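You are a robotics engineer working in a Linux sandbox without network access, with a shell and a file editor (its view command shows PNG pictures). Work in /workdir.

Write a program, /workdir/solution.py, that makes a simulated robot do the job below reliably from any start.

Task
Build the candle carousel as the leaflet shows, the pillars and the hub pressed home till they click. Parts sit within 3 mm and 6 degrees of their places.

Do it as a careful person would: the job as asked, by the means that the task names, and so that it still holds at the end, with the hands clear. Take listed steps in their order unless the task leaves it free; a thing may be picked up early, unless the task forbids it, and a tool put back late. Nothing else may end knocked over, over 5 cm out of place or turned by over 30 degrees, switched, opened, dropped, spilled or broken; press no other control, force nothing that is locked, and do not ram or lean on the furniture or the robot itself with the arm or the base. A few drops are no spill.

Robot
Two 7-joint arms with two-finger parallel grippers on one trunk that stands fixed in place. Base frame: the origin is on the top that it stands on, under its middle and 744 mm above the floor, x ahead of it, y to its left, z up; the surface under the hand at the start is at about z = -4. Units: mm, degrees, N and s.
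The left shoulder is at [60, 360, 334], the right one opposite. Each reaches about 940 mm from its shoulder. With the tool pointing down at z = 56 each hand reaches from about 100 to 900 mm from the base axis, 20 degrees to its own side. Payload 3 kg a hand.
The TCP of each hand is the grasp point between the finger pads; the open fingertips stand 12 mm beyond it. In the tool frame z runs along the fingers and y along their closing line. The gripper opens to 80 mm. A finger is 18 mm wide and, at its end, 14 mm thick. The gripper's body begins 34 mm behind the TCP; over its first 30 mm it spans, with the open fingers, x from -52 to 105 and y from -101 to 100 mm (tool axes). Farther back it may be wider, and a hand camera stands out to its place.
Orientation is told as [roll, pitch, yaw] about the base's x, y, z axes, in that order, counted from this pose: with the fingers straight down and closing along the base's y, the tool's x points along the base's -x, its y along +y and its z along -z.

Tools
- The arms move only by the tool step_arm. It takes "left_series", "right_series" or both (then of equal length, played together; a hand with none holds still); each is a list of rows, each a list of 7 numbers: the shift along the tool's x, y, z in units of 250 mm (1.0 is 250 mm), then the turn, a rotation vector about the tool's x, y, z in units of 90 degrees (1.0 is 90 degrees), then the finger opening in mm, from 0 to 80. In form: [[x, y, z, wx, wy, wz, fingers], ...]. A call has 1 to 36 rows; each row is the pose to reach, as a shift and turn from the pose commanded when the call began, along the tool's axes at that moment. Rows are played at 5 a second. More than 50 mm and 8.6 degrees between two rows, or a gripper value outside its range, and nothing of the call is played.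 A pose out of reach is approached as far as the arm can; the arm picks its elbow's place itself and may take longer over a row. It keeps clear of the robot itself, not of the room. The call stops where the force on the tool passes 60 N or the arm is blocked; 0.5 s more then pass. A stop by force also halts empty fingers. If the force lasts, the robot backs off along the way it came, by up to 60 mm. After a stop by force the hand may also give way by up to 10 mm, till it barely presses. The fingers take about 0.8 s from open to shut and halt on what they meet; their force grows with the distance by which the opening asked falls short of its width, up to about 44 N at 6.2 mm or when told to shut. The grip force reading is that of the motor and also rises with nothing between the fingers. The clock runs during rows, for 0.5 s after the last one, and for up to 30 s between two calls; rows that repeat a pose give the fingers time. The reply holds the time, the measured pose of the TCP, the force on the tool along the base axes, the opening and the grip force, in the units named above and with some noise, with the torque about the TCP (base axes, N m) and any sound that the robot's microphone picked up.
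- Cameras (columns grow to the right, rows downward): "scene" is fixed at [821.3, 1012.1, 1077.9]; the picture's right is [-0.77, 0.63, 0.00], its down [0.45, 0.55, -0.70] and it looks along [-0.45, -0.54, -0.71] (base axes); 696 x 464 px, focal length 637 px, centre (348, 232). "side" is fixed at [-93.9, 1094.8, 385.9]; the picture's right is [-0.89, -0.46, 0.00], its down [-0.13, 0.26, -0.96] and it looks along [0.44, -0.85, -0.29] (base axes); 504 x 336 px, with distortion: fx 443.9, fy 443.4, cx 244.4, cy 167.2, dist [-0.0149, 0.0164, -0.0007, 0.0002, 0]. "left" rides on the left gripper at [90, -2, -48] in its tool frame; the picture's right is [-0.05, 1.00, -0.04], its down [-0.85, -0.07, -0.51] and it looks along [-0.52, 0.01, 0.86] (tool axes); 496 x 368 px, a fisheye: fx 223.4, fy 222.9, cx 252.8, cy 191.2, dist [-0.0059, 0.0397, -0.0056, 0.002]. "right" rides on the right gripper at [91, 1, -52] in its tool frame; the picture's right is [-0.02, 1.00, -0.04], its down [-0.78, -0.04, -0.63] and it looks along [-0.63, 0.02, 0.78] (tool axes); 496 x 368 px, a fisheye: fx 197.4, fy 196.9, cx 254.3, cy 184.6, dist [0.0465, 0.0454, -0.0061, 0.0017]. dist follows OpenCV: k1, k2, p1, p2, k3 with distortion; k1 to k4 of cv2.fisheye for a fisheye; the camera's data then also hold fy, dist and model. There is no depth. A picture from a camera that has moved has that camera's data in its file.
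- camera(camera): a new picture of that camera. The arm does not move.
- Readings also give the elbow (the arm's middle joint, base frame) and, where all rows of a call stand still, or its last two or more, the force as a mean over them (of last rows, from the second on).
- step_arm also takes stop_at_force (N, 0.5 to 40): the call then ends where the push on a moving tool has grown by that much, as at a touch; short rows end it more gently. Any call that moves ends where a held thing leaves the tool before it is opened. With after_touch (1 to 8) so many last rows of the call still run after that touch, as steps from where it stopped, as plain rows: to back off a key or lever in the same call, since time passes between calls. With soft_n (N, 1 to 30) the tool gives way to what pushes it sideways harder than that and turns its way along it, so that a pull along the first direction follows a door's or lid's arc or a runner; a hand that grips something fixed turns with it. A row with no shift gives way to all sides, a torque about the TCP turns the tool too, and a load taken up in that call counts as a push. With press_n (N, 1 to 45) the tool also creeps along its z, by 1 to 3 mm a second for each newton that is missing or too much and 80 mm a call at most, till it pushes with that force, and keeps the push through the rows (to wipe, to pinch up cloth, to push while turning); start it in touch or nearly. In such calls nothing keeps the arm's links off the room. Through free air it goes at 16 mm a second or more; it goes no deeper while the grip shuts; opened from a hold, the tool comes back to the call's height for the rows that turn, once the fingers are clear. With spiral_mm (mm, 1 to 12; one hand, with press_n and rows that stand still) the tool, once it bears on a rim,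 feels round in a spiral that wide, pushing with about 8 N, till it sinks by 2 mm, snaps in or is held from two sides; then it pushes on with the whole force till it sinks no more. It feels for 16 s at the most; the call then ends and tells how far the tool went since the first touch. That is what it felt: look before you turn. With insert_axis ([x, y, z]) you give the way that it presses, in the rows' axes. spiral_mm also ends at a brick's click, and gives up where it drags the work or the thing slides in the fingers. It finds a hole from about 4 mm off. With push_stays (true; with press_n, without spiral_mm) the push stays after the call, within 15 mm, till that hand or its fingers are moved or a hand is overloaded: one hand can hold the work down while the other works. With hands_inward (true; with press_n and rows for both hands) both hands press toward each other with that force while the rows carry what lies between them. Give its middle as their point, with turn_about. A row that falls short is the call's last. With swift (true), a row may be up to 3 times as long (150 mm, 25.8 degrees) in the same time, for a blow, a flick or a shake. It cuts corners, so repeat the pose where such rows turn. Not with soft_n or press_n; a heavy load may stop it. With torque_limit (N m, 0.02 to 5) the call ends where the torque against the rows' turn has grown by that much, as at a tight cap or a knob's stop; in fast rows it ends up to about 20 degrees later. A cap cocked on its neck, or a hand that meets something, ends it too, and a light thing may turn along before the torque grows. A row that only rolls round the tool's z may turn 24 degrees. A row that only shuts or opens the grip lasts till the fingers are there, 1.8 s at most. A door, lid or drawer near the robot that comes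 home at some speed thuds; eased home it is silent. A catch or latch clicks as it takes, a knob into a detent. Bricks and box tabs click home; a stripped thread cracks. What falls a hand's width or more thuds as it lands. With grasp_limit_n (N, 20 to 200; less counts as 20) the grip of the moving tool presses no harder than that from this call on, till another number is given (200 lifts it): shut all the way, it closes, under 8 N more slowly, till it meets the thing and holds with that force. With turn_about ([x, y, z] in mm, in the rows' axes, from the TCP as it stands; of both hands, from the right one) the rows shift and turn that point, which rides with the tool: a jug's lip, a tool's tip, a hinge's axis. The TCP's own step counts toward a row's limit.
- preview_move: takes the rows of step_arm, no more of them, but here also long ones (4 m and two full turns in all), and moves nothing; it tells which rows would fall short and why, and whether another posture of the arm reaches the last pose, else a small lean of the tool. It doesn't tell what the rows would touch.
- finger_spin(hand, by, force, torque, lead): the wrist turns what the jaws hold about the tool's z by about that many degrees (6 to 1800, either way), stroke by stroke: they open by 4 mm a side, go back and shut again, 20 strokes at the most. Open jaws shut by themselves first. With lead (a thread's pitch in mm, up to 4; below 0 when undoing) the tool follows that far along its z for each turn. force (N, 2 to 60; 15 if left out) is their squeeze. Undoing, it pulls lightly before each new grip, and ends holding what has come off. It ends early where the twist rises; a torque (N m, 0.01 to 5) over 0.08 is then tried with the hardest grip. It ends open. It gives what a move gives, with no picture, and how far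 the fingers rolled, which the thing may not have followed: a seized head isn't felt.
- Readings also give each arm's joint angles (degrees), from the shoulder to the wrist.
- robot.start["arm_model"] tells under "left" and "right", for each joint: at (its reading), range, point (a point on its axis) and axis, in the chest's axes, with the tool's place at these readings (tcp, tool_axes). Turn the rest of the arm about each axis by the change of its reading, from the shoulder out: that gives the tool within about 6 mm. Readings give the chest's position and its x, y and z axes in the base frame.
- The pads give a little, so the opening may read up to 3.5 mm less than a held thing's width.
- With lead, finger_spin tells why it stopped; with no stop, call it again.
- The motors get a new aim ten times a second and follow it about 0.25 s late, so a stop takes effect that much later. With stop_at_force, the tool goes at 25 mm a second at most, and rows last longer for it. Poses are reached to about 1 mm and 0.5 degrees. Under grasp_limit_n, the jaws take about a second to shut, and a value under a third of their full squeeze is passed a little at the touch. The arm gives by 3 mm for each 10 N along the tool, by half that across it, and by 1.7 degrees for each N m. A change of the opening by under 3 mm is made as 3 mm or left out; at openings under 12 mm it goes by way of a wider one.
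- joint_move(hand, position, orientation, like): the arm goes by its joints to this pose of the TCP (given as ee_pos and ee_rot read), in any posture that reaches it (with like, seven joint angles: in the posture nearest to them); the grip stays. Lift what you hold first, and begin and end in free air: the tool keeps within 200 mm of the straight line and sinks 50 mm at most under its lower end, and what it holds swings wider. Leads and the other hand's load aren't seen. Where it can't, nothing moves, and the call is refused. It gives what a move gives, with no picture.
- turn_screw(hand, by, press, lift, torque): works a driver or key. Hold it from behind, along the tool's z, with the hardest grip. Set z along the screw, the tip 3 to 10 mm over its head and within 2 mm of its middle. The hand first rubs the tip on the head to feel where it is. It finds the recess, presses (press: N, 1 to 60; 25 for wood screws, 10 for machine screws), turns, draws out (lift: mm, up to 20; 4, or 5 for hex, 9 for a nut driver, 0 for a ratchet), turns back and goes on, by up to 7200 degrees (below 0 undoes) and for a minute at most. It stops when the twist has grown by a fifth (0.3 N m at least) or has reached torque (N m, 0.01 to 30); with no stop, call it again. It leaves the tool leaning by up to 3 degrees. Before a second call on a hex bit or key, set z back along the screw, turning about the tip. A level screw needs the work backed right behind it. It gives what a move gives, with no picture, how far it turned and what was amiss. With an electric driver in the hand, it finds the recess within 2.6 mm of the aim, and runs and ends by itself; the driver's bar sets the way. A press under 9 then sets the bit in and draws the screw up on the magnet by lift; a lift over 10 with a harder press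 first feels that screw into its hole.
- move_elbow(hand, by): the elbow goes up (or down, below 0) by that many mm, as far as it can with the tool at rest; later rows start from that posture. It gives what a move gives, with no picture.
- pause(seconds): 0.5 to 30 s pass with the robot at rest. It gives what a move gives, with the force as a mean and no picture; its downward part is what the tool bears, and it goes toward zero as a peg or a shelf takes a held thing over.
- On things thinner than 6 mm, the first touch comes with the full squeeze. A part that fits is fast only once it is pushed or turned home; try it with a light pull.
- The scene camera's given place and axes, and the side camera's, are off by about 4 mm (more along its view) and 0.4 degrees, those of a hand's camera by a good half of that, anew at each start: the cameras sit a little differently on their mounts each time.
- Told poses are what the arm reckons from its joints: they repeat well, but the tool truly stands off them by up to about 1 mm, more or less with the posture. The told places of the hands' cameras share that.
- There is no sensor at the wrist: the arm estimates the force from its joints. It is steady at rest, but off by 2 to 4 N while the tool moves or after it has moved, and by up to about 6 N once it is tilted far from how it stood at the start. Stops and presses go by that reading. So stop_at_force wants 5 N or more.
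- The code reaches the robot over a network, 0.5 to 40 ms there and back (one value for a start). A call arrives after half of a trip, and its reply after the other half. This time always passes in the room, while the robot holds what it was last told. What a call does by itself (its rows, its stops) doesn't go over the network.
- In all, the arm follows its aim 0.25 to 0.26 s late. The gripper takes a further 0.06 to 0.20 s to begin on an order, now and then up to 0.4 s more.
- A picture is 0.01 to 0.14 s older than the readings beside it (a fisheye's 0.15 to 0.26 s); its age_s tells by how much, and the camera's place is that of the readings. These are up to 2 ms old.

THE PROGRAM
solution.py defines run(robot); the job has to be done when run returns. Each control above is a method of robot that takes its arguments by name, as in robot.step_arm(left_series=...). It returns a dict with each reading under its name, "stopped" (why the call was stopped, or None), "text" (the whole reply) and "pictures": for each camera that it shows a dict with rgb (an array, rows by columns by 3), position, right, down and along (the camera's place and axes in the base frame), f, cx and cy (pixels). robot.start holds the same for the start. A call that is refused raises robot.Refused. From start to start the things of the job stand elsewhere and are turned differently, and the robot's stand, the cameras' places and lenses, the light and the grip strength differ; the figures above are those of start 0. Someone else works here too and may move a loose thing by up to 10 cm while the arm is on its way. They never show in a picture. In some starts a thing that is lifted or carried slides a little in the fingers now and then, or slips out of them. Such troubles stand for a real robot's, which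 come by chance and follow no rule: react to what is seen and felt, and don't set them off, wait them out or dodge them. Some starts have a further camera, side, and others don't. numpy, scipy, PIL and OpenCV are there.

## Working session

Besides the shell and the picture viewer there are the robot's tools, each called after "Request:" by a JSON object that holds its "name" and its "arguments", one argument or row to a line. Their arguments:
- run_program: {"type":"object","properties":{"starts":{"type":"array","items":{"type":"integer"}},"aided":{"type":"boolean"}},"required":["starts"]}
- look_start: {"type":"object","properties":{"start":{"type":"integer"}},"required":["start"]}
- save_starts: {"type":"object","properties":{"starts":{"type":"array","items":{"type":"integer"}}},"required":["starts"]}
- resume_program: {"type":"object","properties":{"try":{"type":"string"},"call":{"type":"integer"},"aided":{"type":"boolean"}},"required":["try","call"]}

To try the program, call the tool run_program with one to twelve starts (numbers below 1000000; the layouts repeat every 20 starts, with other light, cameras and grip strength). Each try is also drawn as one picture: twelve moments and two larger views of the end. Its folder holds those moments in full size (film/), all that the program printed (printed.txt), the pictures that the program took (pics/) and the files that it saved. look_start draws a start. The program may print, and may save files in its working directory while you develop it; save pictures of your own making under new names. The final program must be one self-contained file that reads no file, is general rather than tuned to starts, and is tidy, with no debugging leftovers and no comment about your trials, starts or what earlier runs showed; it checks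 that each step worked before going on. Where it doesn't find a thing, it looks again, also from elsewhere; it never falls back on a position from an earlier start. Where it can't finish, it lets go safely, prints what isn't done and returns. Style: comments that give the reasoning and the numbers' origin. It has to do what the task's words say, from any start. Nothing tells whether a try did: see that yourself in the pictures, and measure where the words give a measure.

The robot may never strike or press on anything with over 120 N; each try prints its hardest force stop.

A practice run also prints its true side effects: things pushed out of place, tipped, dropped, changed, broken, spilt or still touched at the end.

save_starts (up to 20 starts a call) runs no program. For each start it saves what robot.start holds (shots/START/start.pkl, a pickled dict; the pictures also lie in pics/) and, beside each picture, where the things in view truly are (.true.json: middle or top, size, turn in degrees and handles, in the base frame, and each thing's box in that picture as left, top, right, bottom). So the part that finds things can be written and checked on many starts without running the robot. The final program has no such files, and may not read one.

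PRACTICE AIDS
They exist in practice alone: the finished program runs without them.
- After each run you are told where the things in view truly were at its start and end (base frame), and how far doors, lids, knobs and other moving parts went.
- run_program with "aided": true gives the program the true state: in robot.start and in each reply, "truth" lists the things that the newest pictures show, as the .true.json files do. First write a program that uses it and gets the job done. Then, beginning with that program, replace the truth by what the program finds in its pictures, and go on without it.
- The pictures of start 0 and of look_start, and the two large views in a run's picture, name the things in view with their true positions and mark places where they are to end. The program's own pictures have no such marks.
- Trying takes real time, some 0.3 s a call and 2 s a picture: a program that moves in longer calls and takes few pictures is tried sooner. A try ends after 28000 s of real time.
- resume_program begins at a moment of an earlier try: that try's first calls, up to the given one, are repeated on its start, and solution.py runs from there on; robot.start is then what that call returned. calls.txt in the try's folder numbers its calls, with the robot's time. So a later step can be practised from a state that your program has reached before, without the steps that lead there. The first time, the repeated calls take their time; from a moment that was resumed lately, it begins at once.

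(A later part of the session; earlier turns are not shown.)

```bash
cd /workdir && cat src/h_arm.py
```

```text
# ---------------------------------------------------------------------------
# An arm: its readings, its clearance from things, and moves that keep that clearance
# ---------------------------------------------------------------------------
CAMERA_POST = np.array([(20, 0, 40, 65), (-20, 0, 200, 45), (-60, 0, 360, 45)], float)  # between the shoulders
BERTH = 50  # the robot lets its arms come no closer to each other
WRIST_BERTH = 270  # nor a wrist to the other shoulder
GAZE = unit(vec(-0.4, 0, 1))  # along it, in the tool's frame, the camera looks well past the fingers
TRAVEL_GAP = 22  # kept from everything on the way, where the path is known less well than at its ends


class Arm:
    def __init__(self, robot, name, world):
        self.robot, self.name, self.world = robot, name, world
        self.side = 1 if name == "left" else -1
        self.other = None
        self.rest = pose((240, 690 * self.side, 470), tool_axes(60 * self.side))  # out of the other arm's way
        start = robot.start
        chest = pose(start["chest position"], np.array(start["chest axes"], float).T)
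        self.chain = Chain(start["arm_model"][name], chest)
        self.read(start)
        self.opening, self.heard = 80.0, set()
        self.known_width = 0.0  # the opening when the held part was last seen
        self.camera = Camera(start["pictures"][name], self.pose)
        self.refused = False  # since the last arrival, the robot has found no way to some point
        self.barred = np.zeros((0, 4))  # a ball round that point
        self._hands = {}

    def read(self, reply):
        axes = Rotation.from_euler("xyz", reply[self.name + "_ee_rot"], degrees=True).as_matrix()
        self.pose = pose(reply[self.name + "_ee_pos"], axes @ FINGERS_DOWN)
        self.joints = vec(*reply[self.name + "_joint angles"])
        self.force = vec(*reply[self.name + "_wrist_force"])
        self.width = reply[self.name + "_gripper_width"]

    def call(self, control, **arguments):
        try:
            reply = getattr(self.robot, control)(**arguments)
        except self.robot.Refused as refusal:
            raise Refused(f"{control} was refused: {refusal}") from None
        self.read(reply)
        self.other.read(reply)
        self.heard |= set(re.findall("[a-z]+", str(reply.get("heard", ""))))
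        holder = self.other if self.other.held else self
        thing = holder.held
        # The thinnest part, the spindle, reads 3.5 to 6 mm, and the fingers may shut on it when another part leaves.
        if thing and holder.width < (8 if thing.kind in THREADED else 2):
            thing.attach(None)
            thing.lost, thing.stages = True, []
            holder.grip(holder.known_width + 4)
            raise Slipped(f"the {thing.kind} left the fingers")
        return reply

    @property
    def held(self):
        return next((thing for thing in self.world.things if thing.parent is self), None)

    @property
    def has_slid(self):
        return self.held and abs(self.width - self.known_width) > 1

    def look(self):
        self.call("pause", seconds=0.5)  # a picture is up to 0.26 s older than its readings
        view = View(self.camera, self.robot.camera(camera=self.name)["pictures"][self.name], self.width)
        view.load = self.riders(self.pose)[1:] + [(finger_shape(self.other.width), self.other.pose)]
        return view

    def line(self, path, speed=150.0, dwell=0, **options):
        """Moves straight to a pose, or through a list of them, at speed (mm/s), then stands for dwell rows."""
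        stops = [np.eye(4), *(inverse(self.pose) @ np.reshape(path, (-1, 4, 4)))]
        rows = []
        for A, B in zip(stops, stops[1:]):
            count = max(5 * norm((B - A)[:3, 3]) / speed, norm(turn_of(A[:3, :3].T @ B[:3, :3])) / 8)
            count = int(np.clip(np.ceil(count), 1, (36 - dwell) // (len(stops) - 1)))
            poses = [between(A, B, (k + 1) / count) for k in range(count)]
            rows += [np.r_[T[:3, 3] / 250, turn_of(T[:3, :3]) / 90, self.opening].tolist() for T in poses]
        return self.call("step_arm", **{self.name + "_series": rows + rows[-1:] * dwell}, **options)

    def move(self, path, speed=150.0):
        """A move through free air."""
        self.expect_arrival(self.line(path, speed), np.reshape(path, (-1, 4, 4))[-1])

    def expect_arrival(self, reply, goal):
        if reply["stopped"] or norm((goal - self.pose)[:3, 3]) > 6:
            self.call("pause", seconds=1)  # emptied fingers need this long to show it
            if not self.has_slid:
                raise Failed(f"the {self.name} arm stopped: {reply['stopped'] or 'out of reach'}")
        if self.has_slid:
            raise Changed(f"the {self.held.kind} slid in the fingers")

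    def feel(self, goal, speed=25.0, force=7):
        """A slow straight move that ends at a touch; tells by how many mm it fell short.

        The force reading is off by up to 4 N in motion, so a touch counts only if it comes again in its place.
        """
        for _ in range(4):
            before = self.pose
            if not self.line(goal, speed, stop_at_force=force)["stopped"] or norm((self.pose - before)[:3, 3]) < 1.5:
                break
        return norm((goal - self.pose)[:3, 3])

    def settle(self, goal, carried=np.eye(4)):
        """Brings a frame that rides on the tool to goal, mending what the joints' friction leaves over."""
        free = self.force
        self.move(goal @ inverse(carried), 100)
        for _ in range(3):
            miss = goal[:3, 3] - (self.pose @ carried)[:3, 3]
            if (norm(miss[:2]) < 0.25 and abs(miss[2]) < 0.6) or norm(self.force - free) > 9:
                break
            self.move(shifted(self.pose, miss))

    def grip(self, opening, **options):
        opening = float(np.clip(opening, 0, 80))
        if opening != self.opening:
            self.opening = opening
            self.line(self.pose, dwell=1, **options)

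    def hand(self, opening):
        key = round(opening), *self.camera.mount[:3, 3].round()
        if key not in self._hands:
            self._hands[key] = hand_shape(key[0], vec(*key[1:]))
        return self._hands[key]

    def links(self, joints):
        """Balls that cover the forearm and the wrist."""
        tool, points, axes = self.chain.forward(joints)
        elbow, wrist, cheek = points[3], points[4], points[4] - 75 * axes[5]
        balls = [(*elbow, 85), (*wrist, 75), (*cheek, 62), (*apply(tool, (0, 0, -215)), 62)]
        return np.array(balls + [(*(elbow + share * (cheek - elbow)), 70) for share in (0.25, 0.5, 0.75)])

    def fixtures(self, without=()):
        """Balls that cover the things, the post and the shoulders."""
        columns = [(*arm.chain.shoulder[:2], z, radius + berth) for arm, berth in ((self, 0), (self.other, BERTH))
                   for z, radius in ((30, 85), (110, 75), (190, 75), (arm.chain.shoulder[2], 100))]
        return np.vstack([self.world.obstacles(without), CAMERA_POST, columns])

    def surroundings(self):
        """Balls that cover all that this arm must keep off: the fixtures and the other arm."""
        hand = apply(self.other.pose, self.other.hand(80).skin[::6])
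        other = np.vstack([self.other.links(self.other.joints), np.c_[hand, np.zeros(len(hand))]])
        load = self.other.held.skin if self.other.held else np.zeros((0, 3))
        return np.vstack([self.fixtures(), self.barred, other + (0, 0, 0, BERTH), np.c_[load, np.zeros(len(load))]])

    def gap(self, shape, T, balls):
        """How far a shape at T stays from the balls, up to 30 mm."""
        near = balls[norm(balls[:, :3] - apply(T, shape.middle)) - balls[:, 3] < shape.radius + 30]
        centres, big = apply(inverse(T), near[:, :3]), near[:, 3] > 30
        distance = shape.distance(centres)
        if big.any():  # that bound is too low so far from the shape
            distance[big] = cdist(centres[big], shape.skin).min(1)
        return (distance - near[:, 3]).min(initial=30)

    def link_gap(self, joints, balls):
        links = self.links(joints)
        gaps = (cdist(links[:, :3], balls[:, :3]) - balls[:, 3]).min(1)
        return min((np.minimum(gaps, links[:, 2] - self.world.table) - links[:, 3]).min(),
                   norm(links[1, :3] - self.other.chain.shoulder) - WRIST_BERTH)

    def riders(self, tool):
        return [(self.hand(self.width), tool)] + ([(self.held.shape, tool @ self.held.local)] if self.held else [])

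    def laden(self, shape, local):
        """A stand-in for this arm, for working out its ways before it has taken a part."""
        twin = copy(self)
        twin.riders = lambda tool: [*self.riders(tool), (shape, tool @ local)]
        return twin

    def room(self, tool, balls):
        """How far the hand and what it holds stay from the balls and above what isn't known."""
        return min(min(self.gap(shape, T, balls), apply(T, shape.skin)[:, 2].min() - self.world.floor)
                   for shape, T in self.riders(tool))

    def rooms(self, tool, balls):
        """How far they stay from the things, and from the robot, whose balls are the big ones."""
        return vec(*(min(self.gap(shape, T, balls[(balls[:, 3] > 30) == big]) for shape, T in self.riders(tool))
                     for big in (False, True)))

    def is_clear(self, joints, balls):
        return self.room(self.chain.forward(joints)[0], balls) > TRAVEL_GAP and self.link_gap(joints, balls) > 5

    def can_step(self, goal):
        """Whether a short straight move to goal is free and within reach."""
        joints, balls = self.chain.solve(goal, self.joints), self.surroundings()
        return (self.chain.is_easy(joints) and self.link_gap(joints, balls) > 5
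                and all(self.room(between(self.pose, goal, share), balls) > 8 for share in (0.25, 0.5, 0.75, 1)))

    def ways_up(self, joints, balls):
        """Yields the ways from this posture up into clear air, as (tool poses, last posture).

        They bend aside where they must, first of all away from a shoulder, which bulges and folds the elbow.
        """
        path = [self.chain.forward(joints)[0]]
        outward = bearing(min((path[0][:3, 3] - arm.chain.shoulder for arm in (self, self.other)), key=norm))
        room = self.rooms(path[0], balls)
        for _ in range(10):
            if self.is_clear(joints, balls):
                yield path, joints
            for angle, aside in [(0, 0), *product((0, 180, 90, -90, 45, -45), (15, 35))]:
                T = shifted(path[-1], polar(aside, outward + angle, 40))
                higher, needed = self.chain.solve(T, joints), np.minimum(8, room if aside else room - 4)
                if (self.chain.is_easy(higher) and self.link_gap(higher, balls) > min(0, self.link_gap(joints, balls))
                        and all((self.rooms(between(path[-1], T, share), balls) > needed).all()
                                for share in ((0.33, 0.67, 1) if aside else (1,)))):
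                    break
            else:
                return
            path, joints = [*path, T], higher

    def can_leave(self, joints, balls):
        """Whether a way up leads as high as most things reach."""
        return any(path[-1][2, 3] > self.world.table + 200 for path, _ in self.ways_up(joints, balls))

    def route(self, start, posture):
        """The lowest way between postures: (path up, postures before and after crossing over, path down), or None."""
        balls = self.surroundings()
        pairs = product(self.ways_up(start, balls), self.ways_up(posture, balls))
        for (up, first), (down, last) in sorted(pairs, key=lambda pair: np.hypot(len(pair[0][0]), len(pair[1][0]))):
            shares = np.linspace(0, 1, 3 + int(np.abs((last - first) * (2, 2, 2, 2, 1, 1, 0.5)).max() / 4))
            if all(self.is_clear(first + share * (last - first), balls) for share in [*shares[3::4], *shares]):
                return up[1:], first, last, down[-2::-1]
        return None

    def climb(self):
        """Backs out of a tight spot step by step, each toward the most room; tells whether the hand has moved.

        Upward and along the fingers it may leave the elbow to the robot; sideways it goes only in an easy posture.
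        """
        def merit(way):
            room = np.min([self.rooms(shifted(self.pose, far * way), balls) for far in (13, 27, 40)], axis=0)
            joints = self.chain.solve(shifted(self.pose, 40 * way), self.joints)
            easy = (self.chain.is_easy(joints)
                    and self.link_gap(joints, balls) > min(0, self.link_gap(self.joints, balls)))
            if (room < needed).any() or not (easy or any(way is other for other in ways[:2])):
                return -np.inf
            return room.sum() + 20 * way[2] + (easy and 40 + 40 * self.can_leave(joints, balls))

        balls, start = self.surroundings(), self.pose
        needed = np.minimum(3, self.rooms(start, balls) - 4)
        for _ in range(8):
            ways = [UP, -self.pose[:3, 2], *(unit(polar(1, angle, 0.2)) for angle in range(0, 360, 45))]
            if self.can_leave(self.joints, balls) or merit(way := max(ways, key=merit)) == -np.inf:
                break
            self.move(shifted(self.pose, 40 * way), 100)
        return norm((self.pose - start)[:3, 3]) > 10

    def travel(self, posture, route=None):
        """Rises as far as needed, crosses over by the joints and comes down to the posture."""
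        route = route or self.route(self.joints, posture) or (self.climb() and self.route(self.joints, posture))
        if not route:
            # A detour with the hand high up and far out, where it has room to turn.
            via = (self.joints + posture) / 2
            via[1:6] = -10, 0, 100, 0, 90
            first, route = self.route(self.joints, via), self.route(via, posture)
            if not (first and route):
                if not len(self.barred):
                    raise Failed(f"the {self.name} arm has no free way")
                self.barred = self.barred[:0]
                return self.travel(posture)
            self.travel(via, first)
        up, first, last, down = route
        if up:
            self.move(up, 210)
            if np.abs(self.joints - first).max() > 25:  # the robot has put its elbow elsewhere
                return self.travel(posture)
        # Short legs keep the robot's own path close to the one that was checked.
        first = self.joints
        legs = 1 + int(np.abs((last - first) * (1, 1, 1, 1, 1, 1, 0.5)).max() / 80)
        for leg in range(1, legs + 1):
            self.swing(first + (last - first) * leg / legs)
        self.refused, self.barred = False, self.barred[:0]
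        if down:
            self.move(down)

    def swing(self, joints):
        T = self.chain.forward(joints)[0]
        angles = Rotation.from_matrix(T[:3, :3] @ FINGERS_DOWN).as_euler("xyz", degrees=True)
        try:
            reply = self.call("joint_move", hand=self.name, position=T[:3, 3].tolist(),
                              orientation=angles.tolist(), like=joints.tolist())
        except Refused:
            if self.refused:  # there is no better way, so the tool is led along this one row by row
                return self.move([self.chain.forward(on)[0] for on in np.linspace(self.joints, joints, 7)[1:]])
            self.refused, self.barred = True, vec(*T[:3, 3], 40)[None]
            raise
        self.expect_arrival(reply, T)

    @property
    def is_parked(self):
        return norm(self.rest[:3, 3] - self.pose[:3, 3]) < 30

    def park(self):
        if not self.is_parked:
            self.travel(self.chain.postures(self.rest)[0])

    def viewpoint(self, eye, yaw, tilt):
        """The tool's pose that brings the camera to eye."""
        axes = tool_axes(yaw, tilt)
        return pose(eye - axes @ self.camera.mount[:3, 3], axes)

    def look_from(self, choices):
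        """A view from the first of these tool poses that can be reached, else None."""
        balls = self.surroundings()
        for goal in choices:
            for posture in self.chain.postures(goal)[:1] if self.room(goal, balls) > TRAVEL_GAP else []:
                route = self.is_clear(posture, balls) and self.route(self.joints, posture)
                if route:
                    self.travel(posture, route)
                    return self.look()
        return None

    def look_past(self, distance):
        """Views from both sides of where the hand stands, past what it holds."""
        here, views = self.pose, []
        ahead = bearing(here[:3, 1]) - 90
        for side in (-1, 1):
            choices = (shifted(here, polar(distance, ahead + side * angle, up))
                       for up in (0, 15) for angle in (60, 90, 30))
            aside = next(filter(self.can_step, choices), None)
            if aside is not None:
                self.move(aside)
                views.append(self.look())
                self.move(here)
        return views

    def look_at(self, point, distances, turns):
        """A view of a point, from the first distance and (yaw, tilt) of the hand that can be reached, as a list."""
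        view = self.look_from(self.viewpoint(point - far * (tool_axes(*turned) @ GAZE), *turned)
                              for far, turned in product(distances, turns))
        return [view] if view else []

    def look_around(self, point, distance=260.0, sides=(-50, 50)):
        """Views of a point from above, one from each side of the line from the shoulder."""
        heading, views = bearing(point - self.chain.shoulder), []
        for side in sides:
            turns = [(heading + share * side, tilt) for share, tilt in ((1, 0), (1.7, 0), (1, 15), (0.5, 40))]
            views += self.look_at(point, distance + vec(0, 70, 150, 250), turns)
        return views

    def look_across(self, point):
        """A view from the side, under the other hand, after which this arm parks again."""
        facing = bearing(self.chain.shoulder - point)  # tilted at this yaw, the fingers point away from the shoulder
        # The other hand's wrist, 50 mm in radius and 100 mm behind its TCP, hides what it holds from some sides.
        turns = [turned for turned in product(facing - self.side * vec(40, 70, 10, 100, -30), (80, 95, 60))
                 if angle_between(tool_axes(*turned) @ GAZE, self.other.pose[:3, 2]) > 28]
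        views = self.look_at(point, (230, 290, 360), turns)
        self.park()
        return views
```

```bash
cd /workdir && cat src/i_plan.py
```

```text
# ---------------------------------------------------------------------------
# Planning one part's move: which part, which seat, which arm, and from which side
# ---------------------------------------------------------------------------
class Seat:
    """A place on another thing. The part goes in over its last depth mm and fits again after period degrees."""

    def __init__(self, kind, owner, local, depth, period):
        self.kind, self.owner, self.local, self.depth, self.period = kind, owner, local, depth, period

    @property
    def pose(self):
        return self.owner.pose @ self.local

    def height_of(self, thing):
        return (inverse(self.pose) @ thing.pose)[2, 3]


# point: lies between the pads. width: of the part there. opening: on the way to it.
# tilts: of the hand against the part's axis, the best first. turns: about that axis.
Grip = namedtuple("Grip", "point width opening tilts turns", defaults=[range(0, 360, 6)])
STEEP = (0, 10, -10, 17, 24, -20, 32, 40, 48)
LEANING = (20, 25, 15, 30, 36, 42, 50, -20, -30, 8, -10, 0)  # the wrist leans away from the spindle
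VANE_BLOCK = (18.5, 0, 34)
# Each kind's grips, the best first; the higher ones keep the gripper's body over close neighbours.
GRIPS = {
    # Tall parts are held as far down as that body, 34 mm behind the TCP, allows.
    "spindle": [Grip((0, 0, 192), 6, 28, STEEP)],
    "pillar": [Grip((0, 0, 148), 16, 36, STEEP, range(0, 360, 12))],
    "disc": [Grip((0, 0, 34), 17, 32, STEEP), Grip((0, 0, 39), 17, 32, STEEP)],
    "toadstool": [Grip((0, 0, 41), 28, 44, LEANING), Grip((0, 0, 45), 28, 38, LEANING)],
    "bell": [Grip((0, 0, 39), 20, 40, LEANING), Grip((0, 0, 44), 19, 32, LEANING)],
    # At the rims of its tiers; its slopes would squeeze it out.
    "tree": [Grip((0, 0, 33.5), 22.8, 40, LEANING), Grip((0, 0, 49), 15.8, 30, LEANING)],
    "candle": [Grip((0, 0, z), 14, 30, LEANING, range(0, 360, 12)) for z in (56, 66)],
    "crown": [Grip((0, 0, 22), 28, 44, STEEP)],
    "hub": [Grip((0, 0, 34), 58, 76, STEEP, range(0, 360, 15)), Grip((0, 0, 42), 58, 70, STEEP)],
    "vane": [Grip(VANE_BLOCK, 12, 28, STEEP, (0, 180))],
}
# On its way down the spindle the disc is held from the side: below 65 degrees the spindle meets the camera.
SIDE_GRIP = Grip((0, 0, 28), 17, 28, (71,))
# A part that has fallen over is taken by its foot, which leaves the usual grip free for the other hand.
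UPENDED = [sign * tilt for tilt in (*range(100, 181, 10), *range(90, 39, -10)) for sign in (1, -1)]
FOOT_GRIPS = {
    **dict.fromkeys(SPOTS, [Grip((0, 0, 3.5), 22, 42, UPENDED)]),
    "spindle": [Grip((0, 0, z), 6, 20, UPENDED) for z in (60, 100, 140)],
    "pillar": [Grip((0, 0, z), 16.5, 28, UPENDED) for z in (95, 60, 120, 24)],
    "candle": [Grip((0, 0, z), 14, 26, UPENDED) for z in (22, 8)],
    "crown": [Grip(polar(50, angle, 4.5), 14.6, 32, UPENDED, (angle, angle + 180)) for angle in (90, 210, 330)],
    "hub": [Grip((0, 0, 1), 17, 34, UPENDED)],
    "vane": [Grip((0, 0, z), 8, 24, UPENDED, (90, 270)) for z in (5, 2)],
    "disc": [],
}
RACK_GRIP = Grip((0, 0, 27), 22, 46, (0,))
HAND_GAP = 130  # from this far apart one hand goes straight to the other
DETOUR = 40  # the cost of putting a part down elsewhere first; that of a grasp with hardly any room is 24
EASY_REACH = 300  # nearer to its shoulder a hand comes down to the table only with a tilt of 20 degrees or more


class Stand:
    """The hand at one end of a move: at grasp in the frame of its subject, which is a thing or a seat."""

    def __init__(self, arm, subject, grasp, opening, rise, balls):
        self.arm, self.subject, self.grasp, self.rise, self.balls = arm, subject, grasp, rise, balls
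        self.tool, self.cost, self.hand = subject.pose @ grasp, np.inf, arm.hand(opening)
        self.depth = 12  # how far the fingertips reach past the point that they are to hold
        loose = isinstance(subject, Thing) and subject.parent is None
        if loose:  # a part that lies flat is taken with the very tips, which just clear its ground
            sunk = max(subject.skin[:, 2].min() + 1 - apply(self.tool, self.hand.skin)[:, 2].min(), 0)
            if sunk > 13:
                return
            self.tool, self.depth = shifted(self.tool, UP * sunk), self.depth - sunk
            self.grasp = inverse(subject.pose) @ self.tool
        wrist = apply(self.tool, (0, 0, -215)) - arm.chain.shoulder
        if norm(wrist[:2]) > 200 and norm(wrist) < 800:
            body = apply(self.tool, self.hand.skin[self.hand.skin[:, 2] < -30])
            ground = arm.world.table + (RACK_TOP if loose else RIM_TOP)
            gap = min(arm.gap(self.hand, self.tool, balls), body[:, 2].min() - ground)
            # The pictures place things to 2 mm; from 14 mm on, more room is worth nothing.
            if gap > 2:
                self.cost = max(14 - gap, 0) ** 2 / 6 + max(norm(wrist) - 620, 0) / 15
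                self.cost += abs(wrap(bearing(self.tool[:3, 1]) - 90 - bearing(wrist))) / 120  # the wrist's roll
                self.cost += 10 * sum(np.abs((self.tool - T) / (1, 1, 1, 50)).max() < 0.4 for T in arm.world.failures)

    @property
    def retreat(self):
        """The shifts by which the hand leaves a part that it has placed; from the side it first clears the spindle."""
        if isinstance(self.subject, Thing):
            return []
        back = -30 * self.tool[:3, 2]
        return [back, back + 45 * UP] if self.subject.kind == "disc" and self.subject.depth else [45 * UP]

    @cached_property
    def posture(self):
        """The joints rise mm above this stand, if the arm can come straight down from there; else None.

        Near the shoulder, or in the other hand, a part can be reached only along the tilted fingers.
        """
        arm, back = self.arm, -self.tool[:3, 2]
        ways = [UP, back / back[2]] if isinstance(self.subject, Thing) and back[2] > 0.6 else [UP]
        if self.subject is arm.other.held:
            ways = [back]
        for way, joints in product(ways, arm.chain.postures(self.tool)):
            lifts = np.linspace(0, self.rise, 3 + int(self.rise / 80))
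            for shift in [*self.retreat, *np.outer(lifts, way)]:
                T = shifted(self.tool, shift)
                joints = arm.chain.solve(T, joints)
                if not arm.chain.is_easy(joints) or arm.link_gap(joints, self.balls) < 8:
                    break
                if arm.gap(self.hand, T, self.balls) < 0:
                    break
                if shift[:2].any() and arm.gap(arm.hand(40), T, self.balls) < 2:
                    break
            else:
                if arm.can_leave(joints, self.balls):
                    return joints
        return None

    def confirm(self, tool):
        """The clearances hold only near the pose for which they were worked out."""
        change = inverse(self.tool) @ tool
        if norm(change[:3, 3]) > 12 or norm(turn_of(change[:3, :3])) > 10:
            raise Changed("a close look calls for another plan")

    def corrected(self):
        """The tool's pose at the thing as it was seen last. The hub is round, so its turn doesn't count."""
        T, planned = self.subject.pose, self.tool @ inverse(self.grasp)
        if self.subject.kind == "hub":
            T = pose(T[:3, 3], turn_onto(planned[:3, 2], T[:3, 2]) @ planned[:3, :3])
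        self.confirm(T @ self.grasp)
        return T @ self.grasp

    @property
    def strain(self):
        """The posture's cost: a swung or folded elbow, a twisted or straight wrist leave few ways out."""
        if self.posture is None:
            return np.inf
        _, _, swing, fold, twist, bend, _ = self.posture
        excess = abs(swing) - 15, fold - 160, fold - 168, abs(twist) - 50, 10 - bend
        trapped = isinstance(self.subject, Thing) and not self.arm.laden(
            self.subject.shape, inverse(self.grasp)).can_leave(self.posture, self.balls)
        return np.maximum(excess, 0) @ (0.2, 0.3, 2, 0.1, 0.3) + 12 * trapped


Move = namedtuple("Move", "cost pick place grip")
NO_MOVE = Move(np.inf, None, None, None)


def cheapest(moves, best):
    """The cheapest of these moves and the best one so far; postures take long to find, so they come last."""
    for move in sorted(moves, key=lambda move: move.cost):
        cost = move.cost
        for end in filter(None, (move.pick, move.place)):
            cost += end.strain if cost < best.cost else 0
        if cost < best.cost:
            best = move._replace(cost=cost)
    return best


def grasp_of(grip, scale, turned, tilt):
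    return pose(vec(*grip.point) * scale, tool_axes(turned, tilt))


def plan_picks(world, arm, things, grip, grasps):
    """Yields (key, stand) for the grasps, on each of the things, at which the open hand has room."""
    shape, giver, hand = things[0].shape, arm.other, arm.hand(grip.opening)
    for thing in things:
        in_rack = thing.kind == "vane" and not world.is_fallen("vane", thing.pose)  # its grip ends just above that
        balls = arm.fixtures([thing] + world.all("tray") * in_rack)
        for key, grasp in grasps.items():
            rise = HAND_GAP if giver.held else max(thing.skin[:, 2].max() - (thing.pose @ grasp)[2, 3] + 35, 50)
            stand = Stand(arm, thing, grasp, grip.opening, rise, balls)
            if stand.cost < np.inf:
                room = shape.clearance(hand, stand.grasp)
                for opening in (giver.width, giver.width + 10) if giver.held else ():
                    room = min(room, 0.5 * giver.hand(opening).clearance(hand, thing.local @ grasp) - 0.5)
                # Where the fingers stand and shut, with 2 mm to spare. A point may be stray, so none forbids a grasp.
                x, y, z = apply(inverse(stand.tool), thing.clutter).T
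                hits = np.sum((abs(x) < 11) & (abs(y) > grip.width / 2) & (abs(y) < grip.opening / 2 + 17) & (z < 14))
                stand.cost += 2 * max(3 - room, 0) + min(8 * hits, DETOUR + 15 + hits / 5)
                if room > 0.5:
                    yield key, stand


def plan_move(world, arms, things, seats, grips):
    """The cheapest move of one of the things to one of the seats; a part that is held already has no pick."""
    holder, grip, best = next((arm for arm in arms if arm.held), None), grips[0], NO_MOVE
    # The part will have left its old place, and the side grip is made to pass the spindle.
    passed = things + (world.all("spindle") if grip is SIDE_GRIP else [])
    for rank, tilt in enumerate(grip.tilts[:1] if holder else grip.tilts):
        for arm in [holder] if holder else sorted(arms, key=lambda arm: arm.is_parked):
            reluctance = 2 * rank + arm.is_parked
            if reluctance >= best.cost:
                continue
            if holder:  # a vane fits only one way round
                turns = [0] if arm.held.kind == "vane" else grip.turns
                grasps = {turned: upright((0, 0, 0), turned) @ inverse(arm.held.local) for turned in turns}
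                picks = [(0, None, 0)]
            else:
                grasps = {turned: grasp_of(grip, world.scale, turned, tilt) for turned in grip.turns}
                picks = [(turned, stand, stand.cost) for turned, stand in plan_picks(world, arm, things, grip, grasps)
                         if reluctance + stand.cost < best.cost]
            balls, opening, moves = arm.fixtures(passed), (arm.width if holder else grip.width) + 7, []
            for seat, turned in product(seats, grasps):
                fitting = [(pick, cost) for azimuth, pick, cost in picks if (azimuth - turned) % seat.period == 0]
                if fitting:
                    place = Stand(arm, seat, grasps[turned], opening, seat.depth + 25, balls)
                    moves += [Move(reluctance + cost + place.cost, pick, place, grip) for pick, cost in fitting]
            best = cheapest(moves, best)
    return best if best.place or holder or len(grips) < 2 else plan_move(world, arms, things, seats, grips[1:])


def ground_grasps(grip, scale, lying):
    """The wide gripper gets down to a lying part only from above and with its closing line about level."""
    grasps = {key: grasp_of(grip, scale, *key) for key in product(grip.turns, grip.tilts)}
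    return {key: T for key, T in grasps.items() if abs((lying @ T)[2, 1]) < 0.15 < -(lying @ T)[2, 2]}


def pinches(thing):
    """Grasps across any limb of a lying part, with a level closing line, as {width: {key: grasp}}."""
    found, skin = {}, thing.skin
    spots = apply(thing.pose, [thing.shape.middle, *(point for point, _ in thing.shape.core)])
    spots = spots[np.unique(np.round(spots / 12), axis=0, return_index=True)[1]]
    for index, yaw, tilt in product(range(len(spots)), range(0, 360, 6), (0, 10, -10, 20, 30, 42, 55)):
        tool = pose(spots[index], tool_axes(yaw, tilt))
        x, y, z = apply(inverse(tool), skin).T
        ends = [y[(np.abs(x - half) < 6) & (np.abs(z) < 12) & (np.abs(y) < 40)] for half in (-5, 5)]
        # The pads must lie about flat on it, or they would turn it or squeeze it out.
        if min(map(len, ends)) > 1 and abs(ends[0].max() - ends[1].max()) + abs(ends[0].min() - ends[1].min()) < 5:
            low, high = min(map(min, ends)), max(map(max, ends))
            grasp = inverse(thing.pose) @ tool @ pose((0, (low + high) / 2, 0))
            found.setdefault(round(high - low), {})[index, yaw, tilt] = grasp
    return {width: grasps for width, grasps in found.items() if 4 < width < 66}


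def plan_rescue(world, arms, thing):
    """A pick of a fallen part by its foot; else, to move it to where there is room, wherever the fingers get at it."""
    best = NO_MOVE
    for grip, arm in product(FOOT_GRIPS[thing.kind], arms):
        picks = plan_picks(world, arm, [thing], grip, ground_grasps(grip, world.scale, thing.pose))
        best = cheapest([Move(stand.cost + grip.tilts.index(tilt) / 3, stand, None, grip)
                         for (_, tilt), stand in picks], best)
    moves = []
    for (width, grasps), arm in product(pinches(thing).items() if best.cost > DETOUR else (), arms):
        grip = Grip(None, width / world.scale, width + 12, ())
        for (_, _, tilt), stand in plan_picks(world, arm, [thing], grip, grasps):
            awkwardness = (abs(tilt) + norm(stand.tool[:3, 3] - thing.middle)) / 10
            moves.append(Move(DETOUR + stand.cost + awkwardness, stand, None, grip))
    return cheapest(moves, best)


def plan_rest(world, arm, lying):
    """A move that sets the held part, as it was lying, on the bare table: between the trays or around the right one.

    Its pick is the one to follow, for which there has to be room too, and best all round, as it may tip or roll.
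    """
    thing, base, balls, moves = arm.held, world.the("base"), arm.fixtures(), []
    lying = shifted(lying, -vec(*apply(lying, thing.shape.middle)[:2], apply(lying, thing.shape.skin)[:, 2].min()))
    grip = (FOOT_GRIPS[thing.kind] * int(lean_of(lying) > 45) + GRIPS[thing.kind])[0]
    again = min(ground_grasps(grip, world.scale, lying).values(), key=lambda T: (lying @ T)[2, 2],
                default=inverse(thing.local))
    tall = balls[balls[:, 2] > world.table + 35]
    for x, y, yaw in product(range(180, 581, 40), (30, *range(0, int(world.right_edge) + 60, -45)), range(0, 360, 30)):
        seat = Seat(thing.kind, base, inverse(base.pose) @ upright((x, y, world.table), yaw) @ lying, 0, 360)
        if arm.gap(thing.shape, seat.pose, balls) > 15:
            place = Stand(arm, seat, inverse(thing.local), arm.width + 16, 50, balls)
            pick = Stand(arm, seat, again, grip.opening, 50, balls)
            room = (norm(tall[:, :2] - (x, y)) - tall[:, 3]).min()
            moves.append(Move(place.cost + pick.cost + max(200 - room, 0) / 20, pick, place, grip))
    return cheapest(moves, NO_MOVE)


def meeting_poses(arm):
    """Yields tool poses, over the carousel, at which the held part and the fingers point alike to the other hand."""
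    foot = -arm.held.local[:3, 2]
    facing, half = np.copysign(1, foot[0]), angle_between(foot, UP) / 2
    for more, swing in product((0, 20, -20), (0, 30, -30)):
        yield pose((400, 0, 400), tool_axes(swing - 90 * arm.side * facing, -facing * min(half + more, 85)))


def plan_tray_path(world, arm, vanes):
    """Two poses through which the tray can be slid so that these vanes are far enough from the shoulder, or None."""
    tray, shoulder = world.the("tray"), arm.chain.shoulder
    balls = world.obstacles([tray, *world.on_tray()])
    balls = balls[balls[:, 2] < world.table + 40]
    balls[:, 2] = world.table + 2
    grips = apply(inverse(tray.pose), [apply(vane.pose, VANE_BLOCK) for vane in vanes])

    def moved(x, y, yaw):
        return shifted(tray.pose @ upright((0, 0, 0), yaw), (x, y, 0))

    def gaps(T):
        """To each ball, and to the plate under the arm, which ends 100 mm ahead of the shoulder."""
        return np.r_[tray.shape.distance(apply(inverse(T), balls[:, :3])) - balls[:, 3],
                     apply(T, tray.shape.skin)[:, 0].min() - shoulder[0] - 100]

    needed = np.minimum(gaps(tray.pose) - 2, 15)
    # The table reaches over 200 mm beyond the tray's far and outer sides. A degree of turn counts like 4 mm.
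    goals = sorted(grid(range(0, 201, 20), range(-160, 21, 20), (0, 15, 30)), key=lambda goal: norm(goal * (1, 1, 4)))
    for distance, goal in product((EASY_REACH + 20, EASY_REACH - 10, EASY_REACH - 40), goals[1:]):
        if norm((apply(moved(*goal), grips) - shoulder)[:, :2]).min() > distance:
            for corner in goal * [(0.5, 0.5, 0.5), (0.4, 1, 0.5), (0.2, 1, 0), (0, 1, 0)]:
                way = [*np.linspace(goal, corner, 6), *np.linspace(corner, 0, 6)]
                if all((gaps(moved(*point)) > needed).all() for point in way):
                    return [moved(*corner), moved(*goal)]
    return None


def plan_tray_grip(world, arm, path):
    """The best stand at an empty hole of the rack from which the hand can follow the tray's path."""
    tray, stands = world.the("tray"), []
    balls, beyond = arm.fixtures([tray]), arm.fixtures([tray, *world.on_tray()])
    for x, yaw in product((125, 75, 25, -25), (0, 180)):
        grasp = pose((vec(x, 0, 0) + RACK_GRIP.point) * world.scale, tool_axes(yaw))
        stand = Stand(arm, tray, grasp, RACK_GRIP.opening, 50, balls)
        if stand.cost + stand.strain < np.inf:
            if all(arm.chain.is_easy(arm.chain.solve(T @ grasp, stand.posture))
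                   and arm.gap(arm.hand(RACK_GRIP.opening), T @ grasp, beyond) > 15 for T in path):
                stands.append(stand)
    if not stands:
        raise Failed("the hand can't take the tray")
    return min(stands, key=lambda stand: stand.cost + stand.strain)
```

```bash
cd /workdir && python3 dev/build.py final && grep -n -i -E "DEV|hook|pickle|open\(|truth|STOP_AT|RESUME|imwrite|np\.save" solution.py; awk 'length>120{print FNR}' solution.py; python3 -m pyflakes solution.py 2>&1 | head; tail -12 solution.py; md5sum solution.py; cp solution.py solution_final_062.py
```

```text
2502 lines
1282:            if not self.line(goal, speed, stop_at_force=force)["stopped"] or norm((self.pose - before)[:3, 3]) < 1.5:
python3.13: No module named pyflakes
            self.flaws.append("not mounted: " + ", ".join(left))
        print("Not done: " + "; ".join(self.flaws) if self.flaws else "The carousel is built.")


def run(robot):
    builder = Builder(robot)
    try:
        builder.lookout.survey()
        builder.build()
    except Exception as failure:  # whatever went wrong, the hands are to let go and leave
        builder.flaws.append(str(failure) if isinstance(failure, Failed) else repr(failure))
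    builder.finish()
2d30d02edd68ab01d4606571670822cf  solution.py
```

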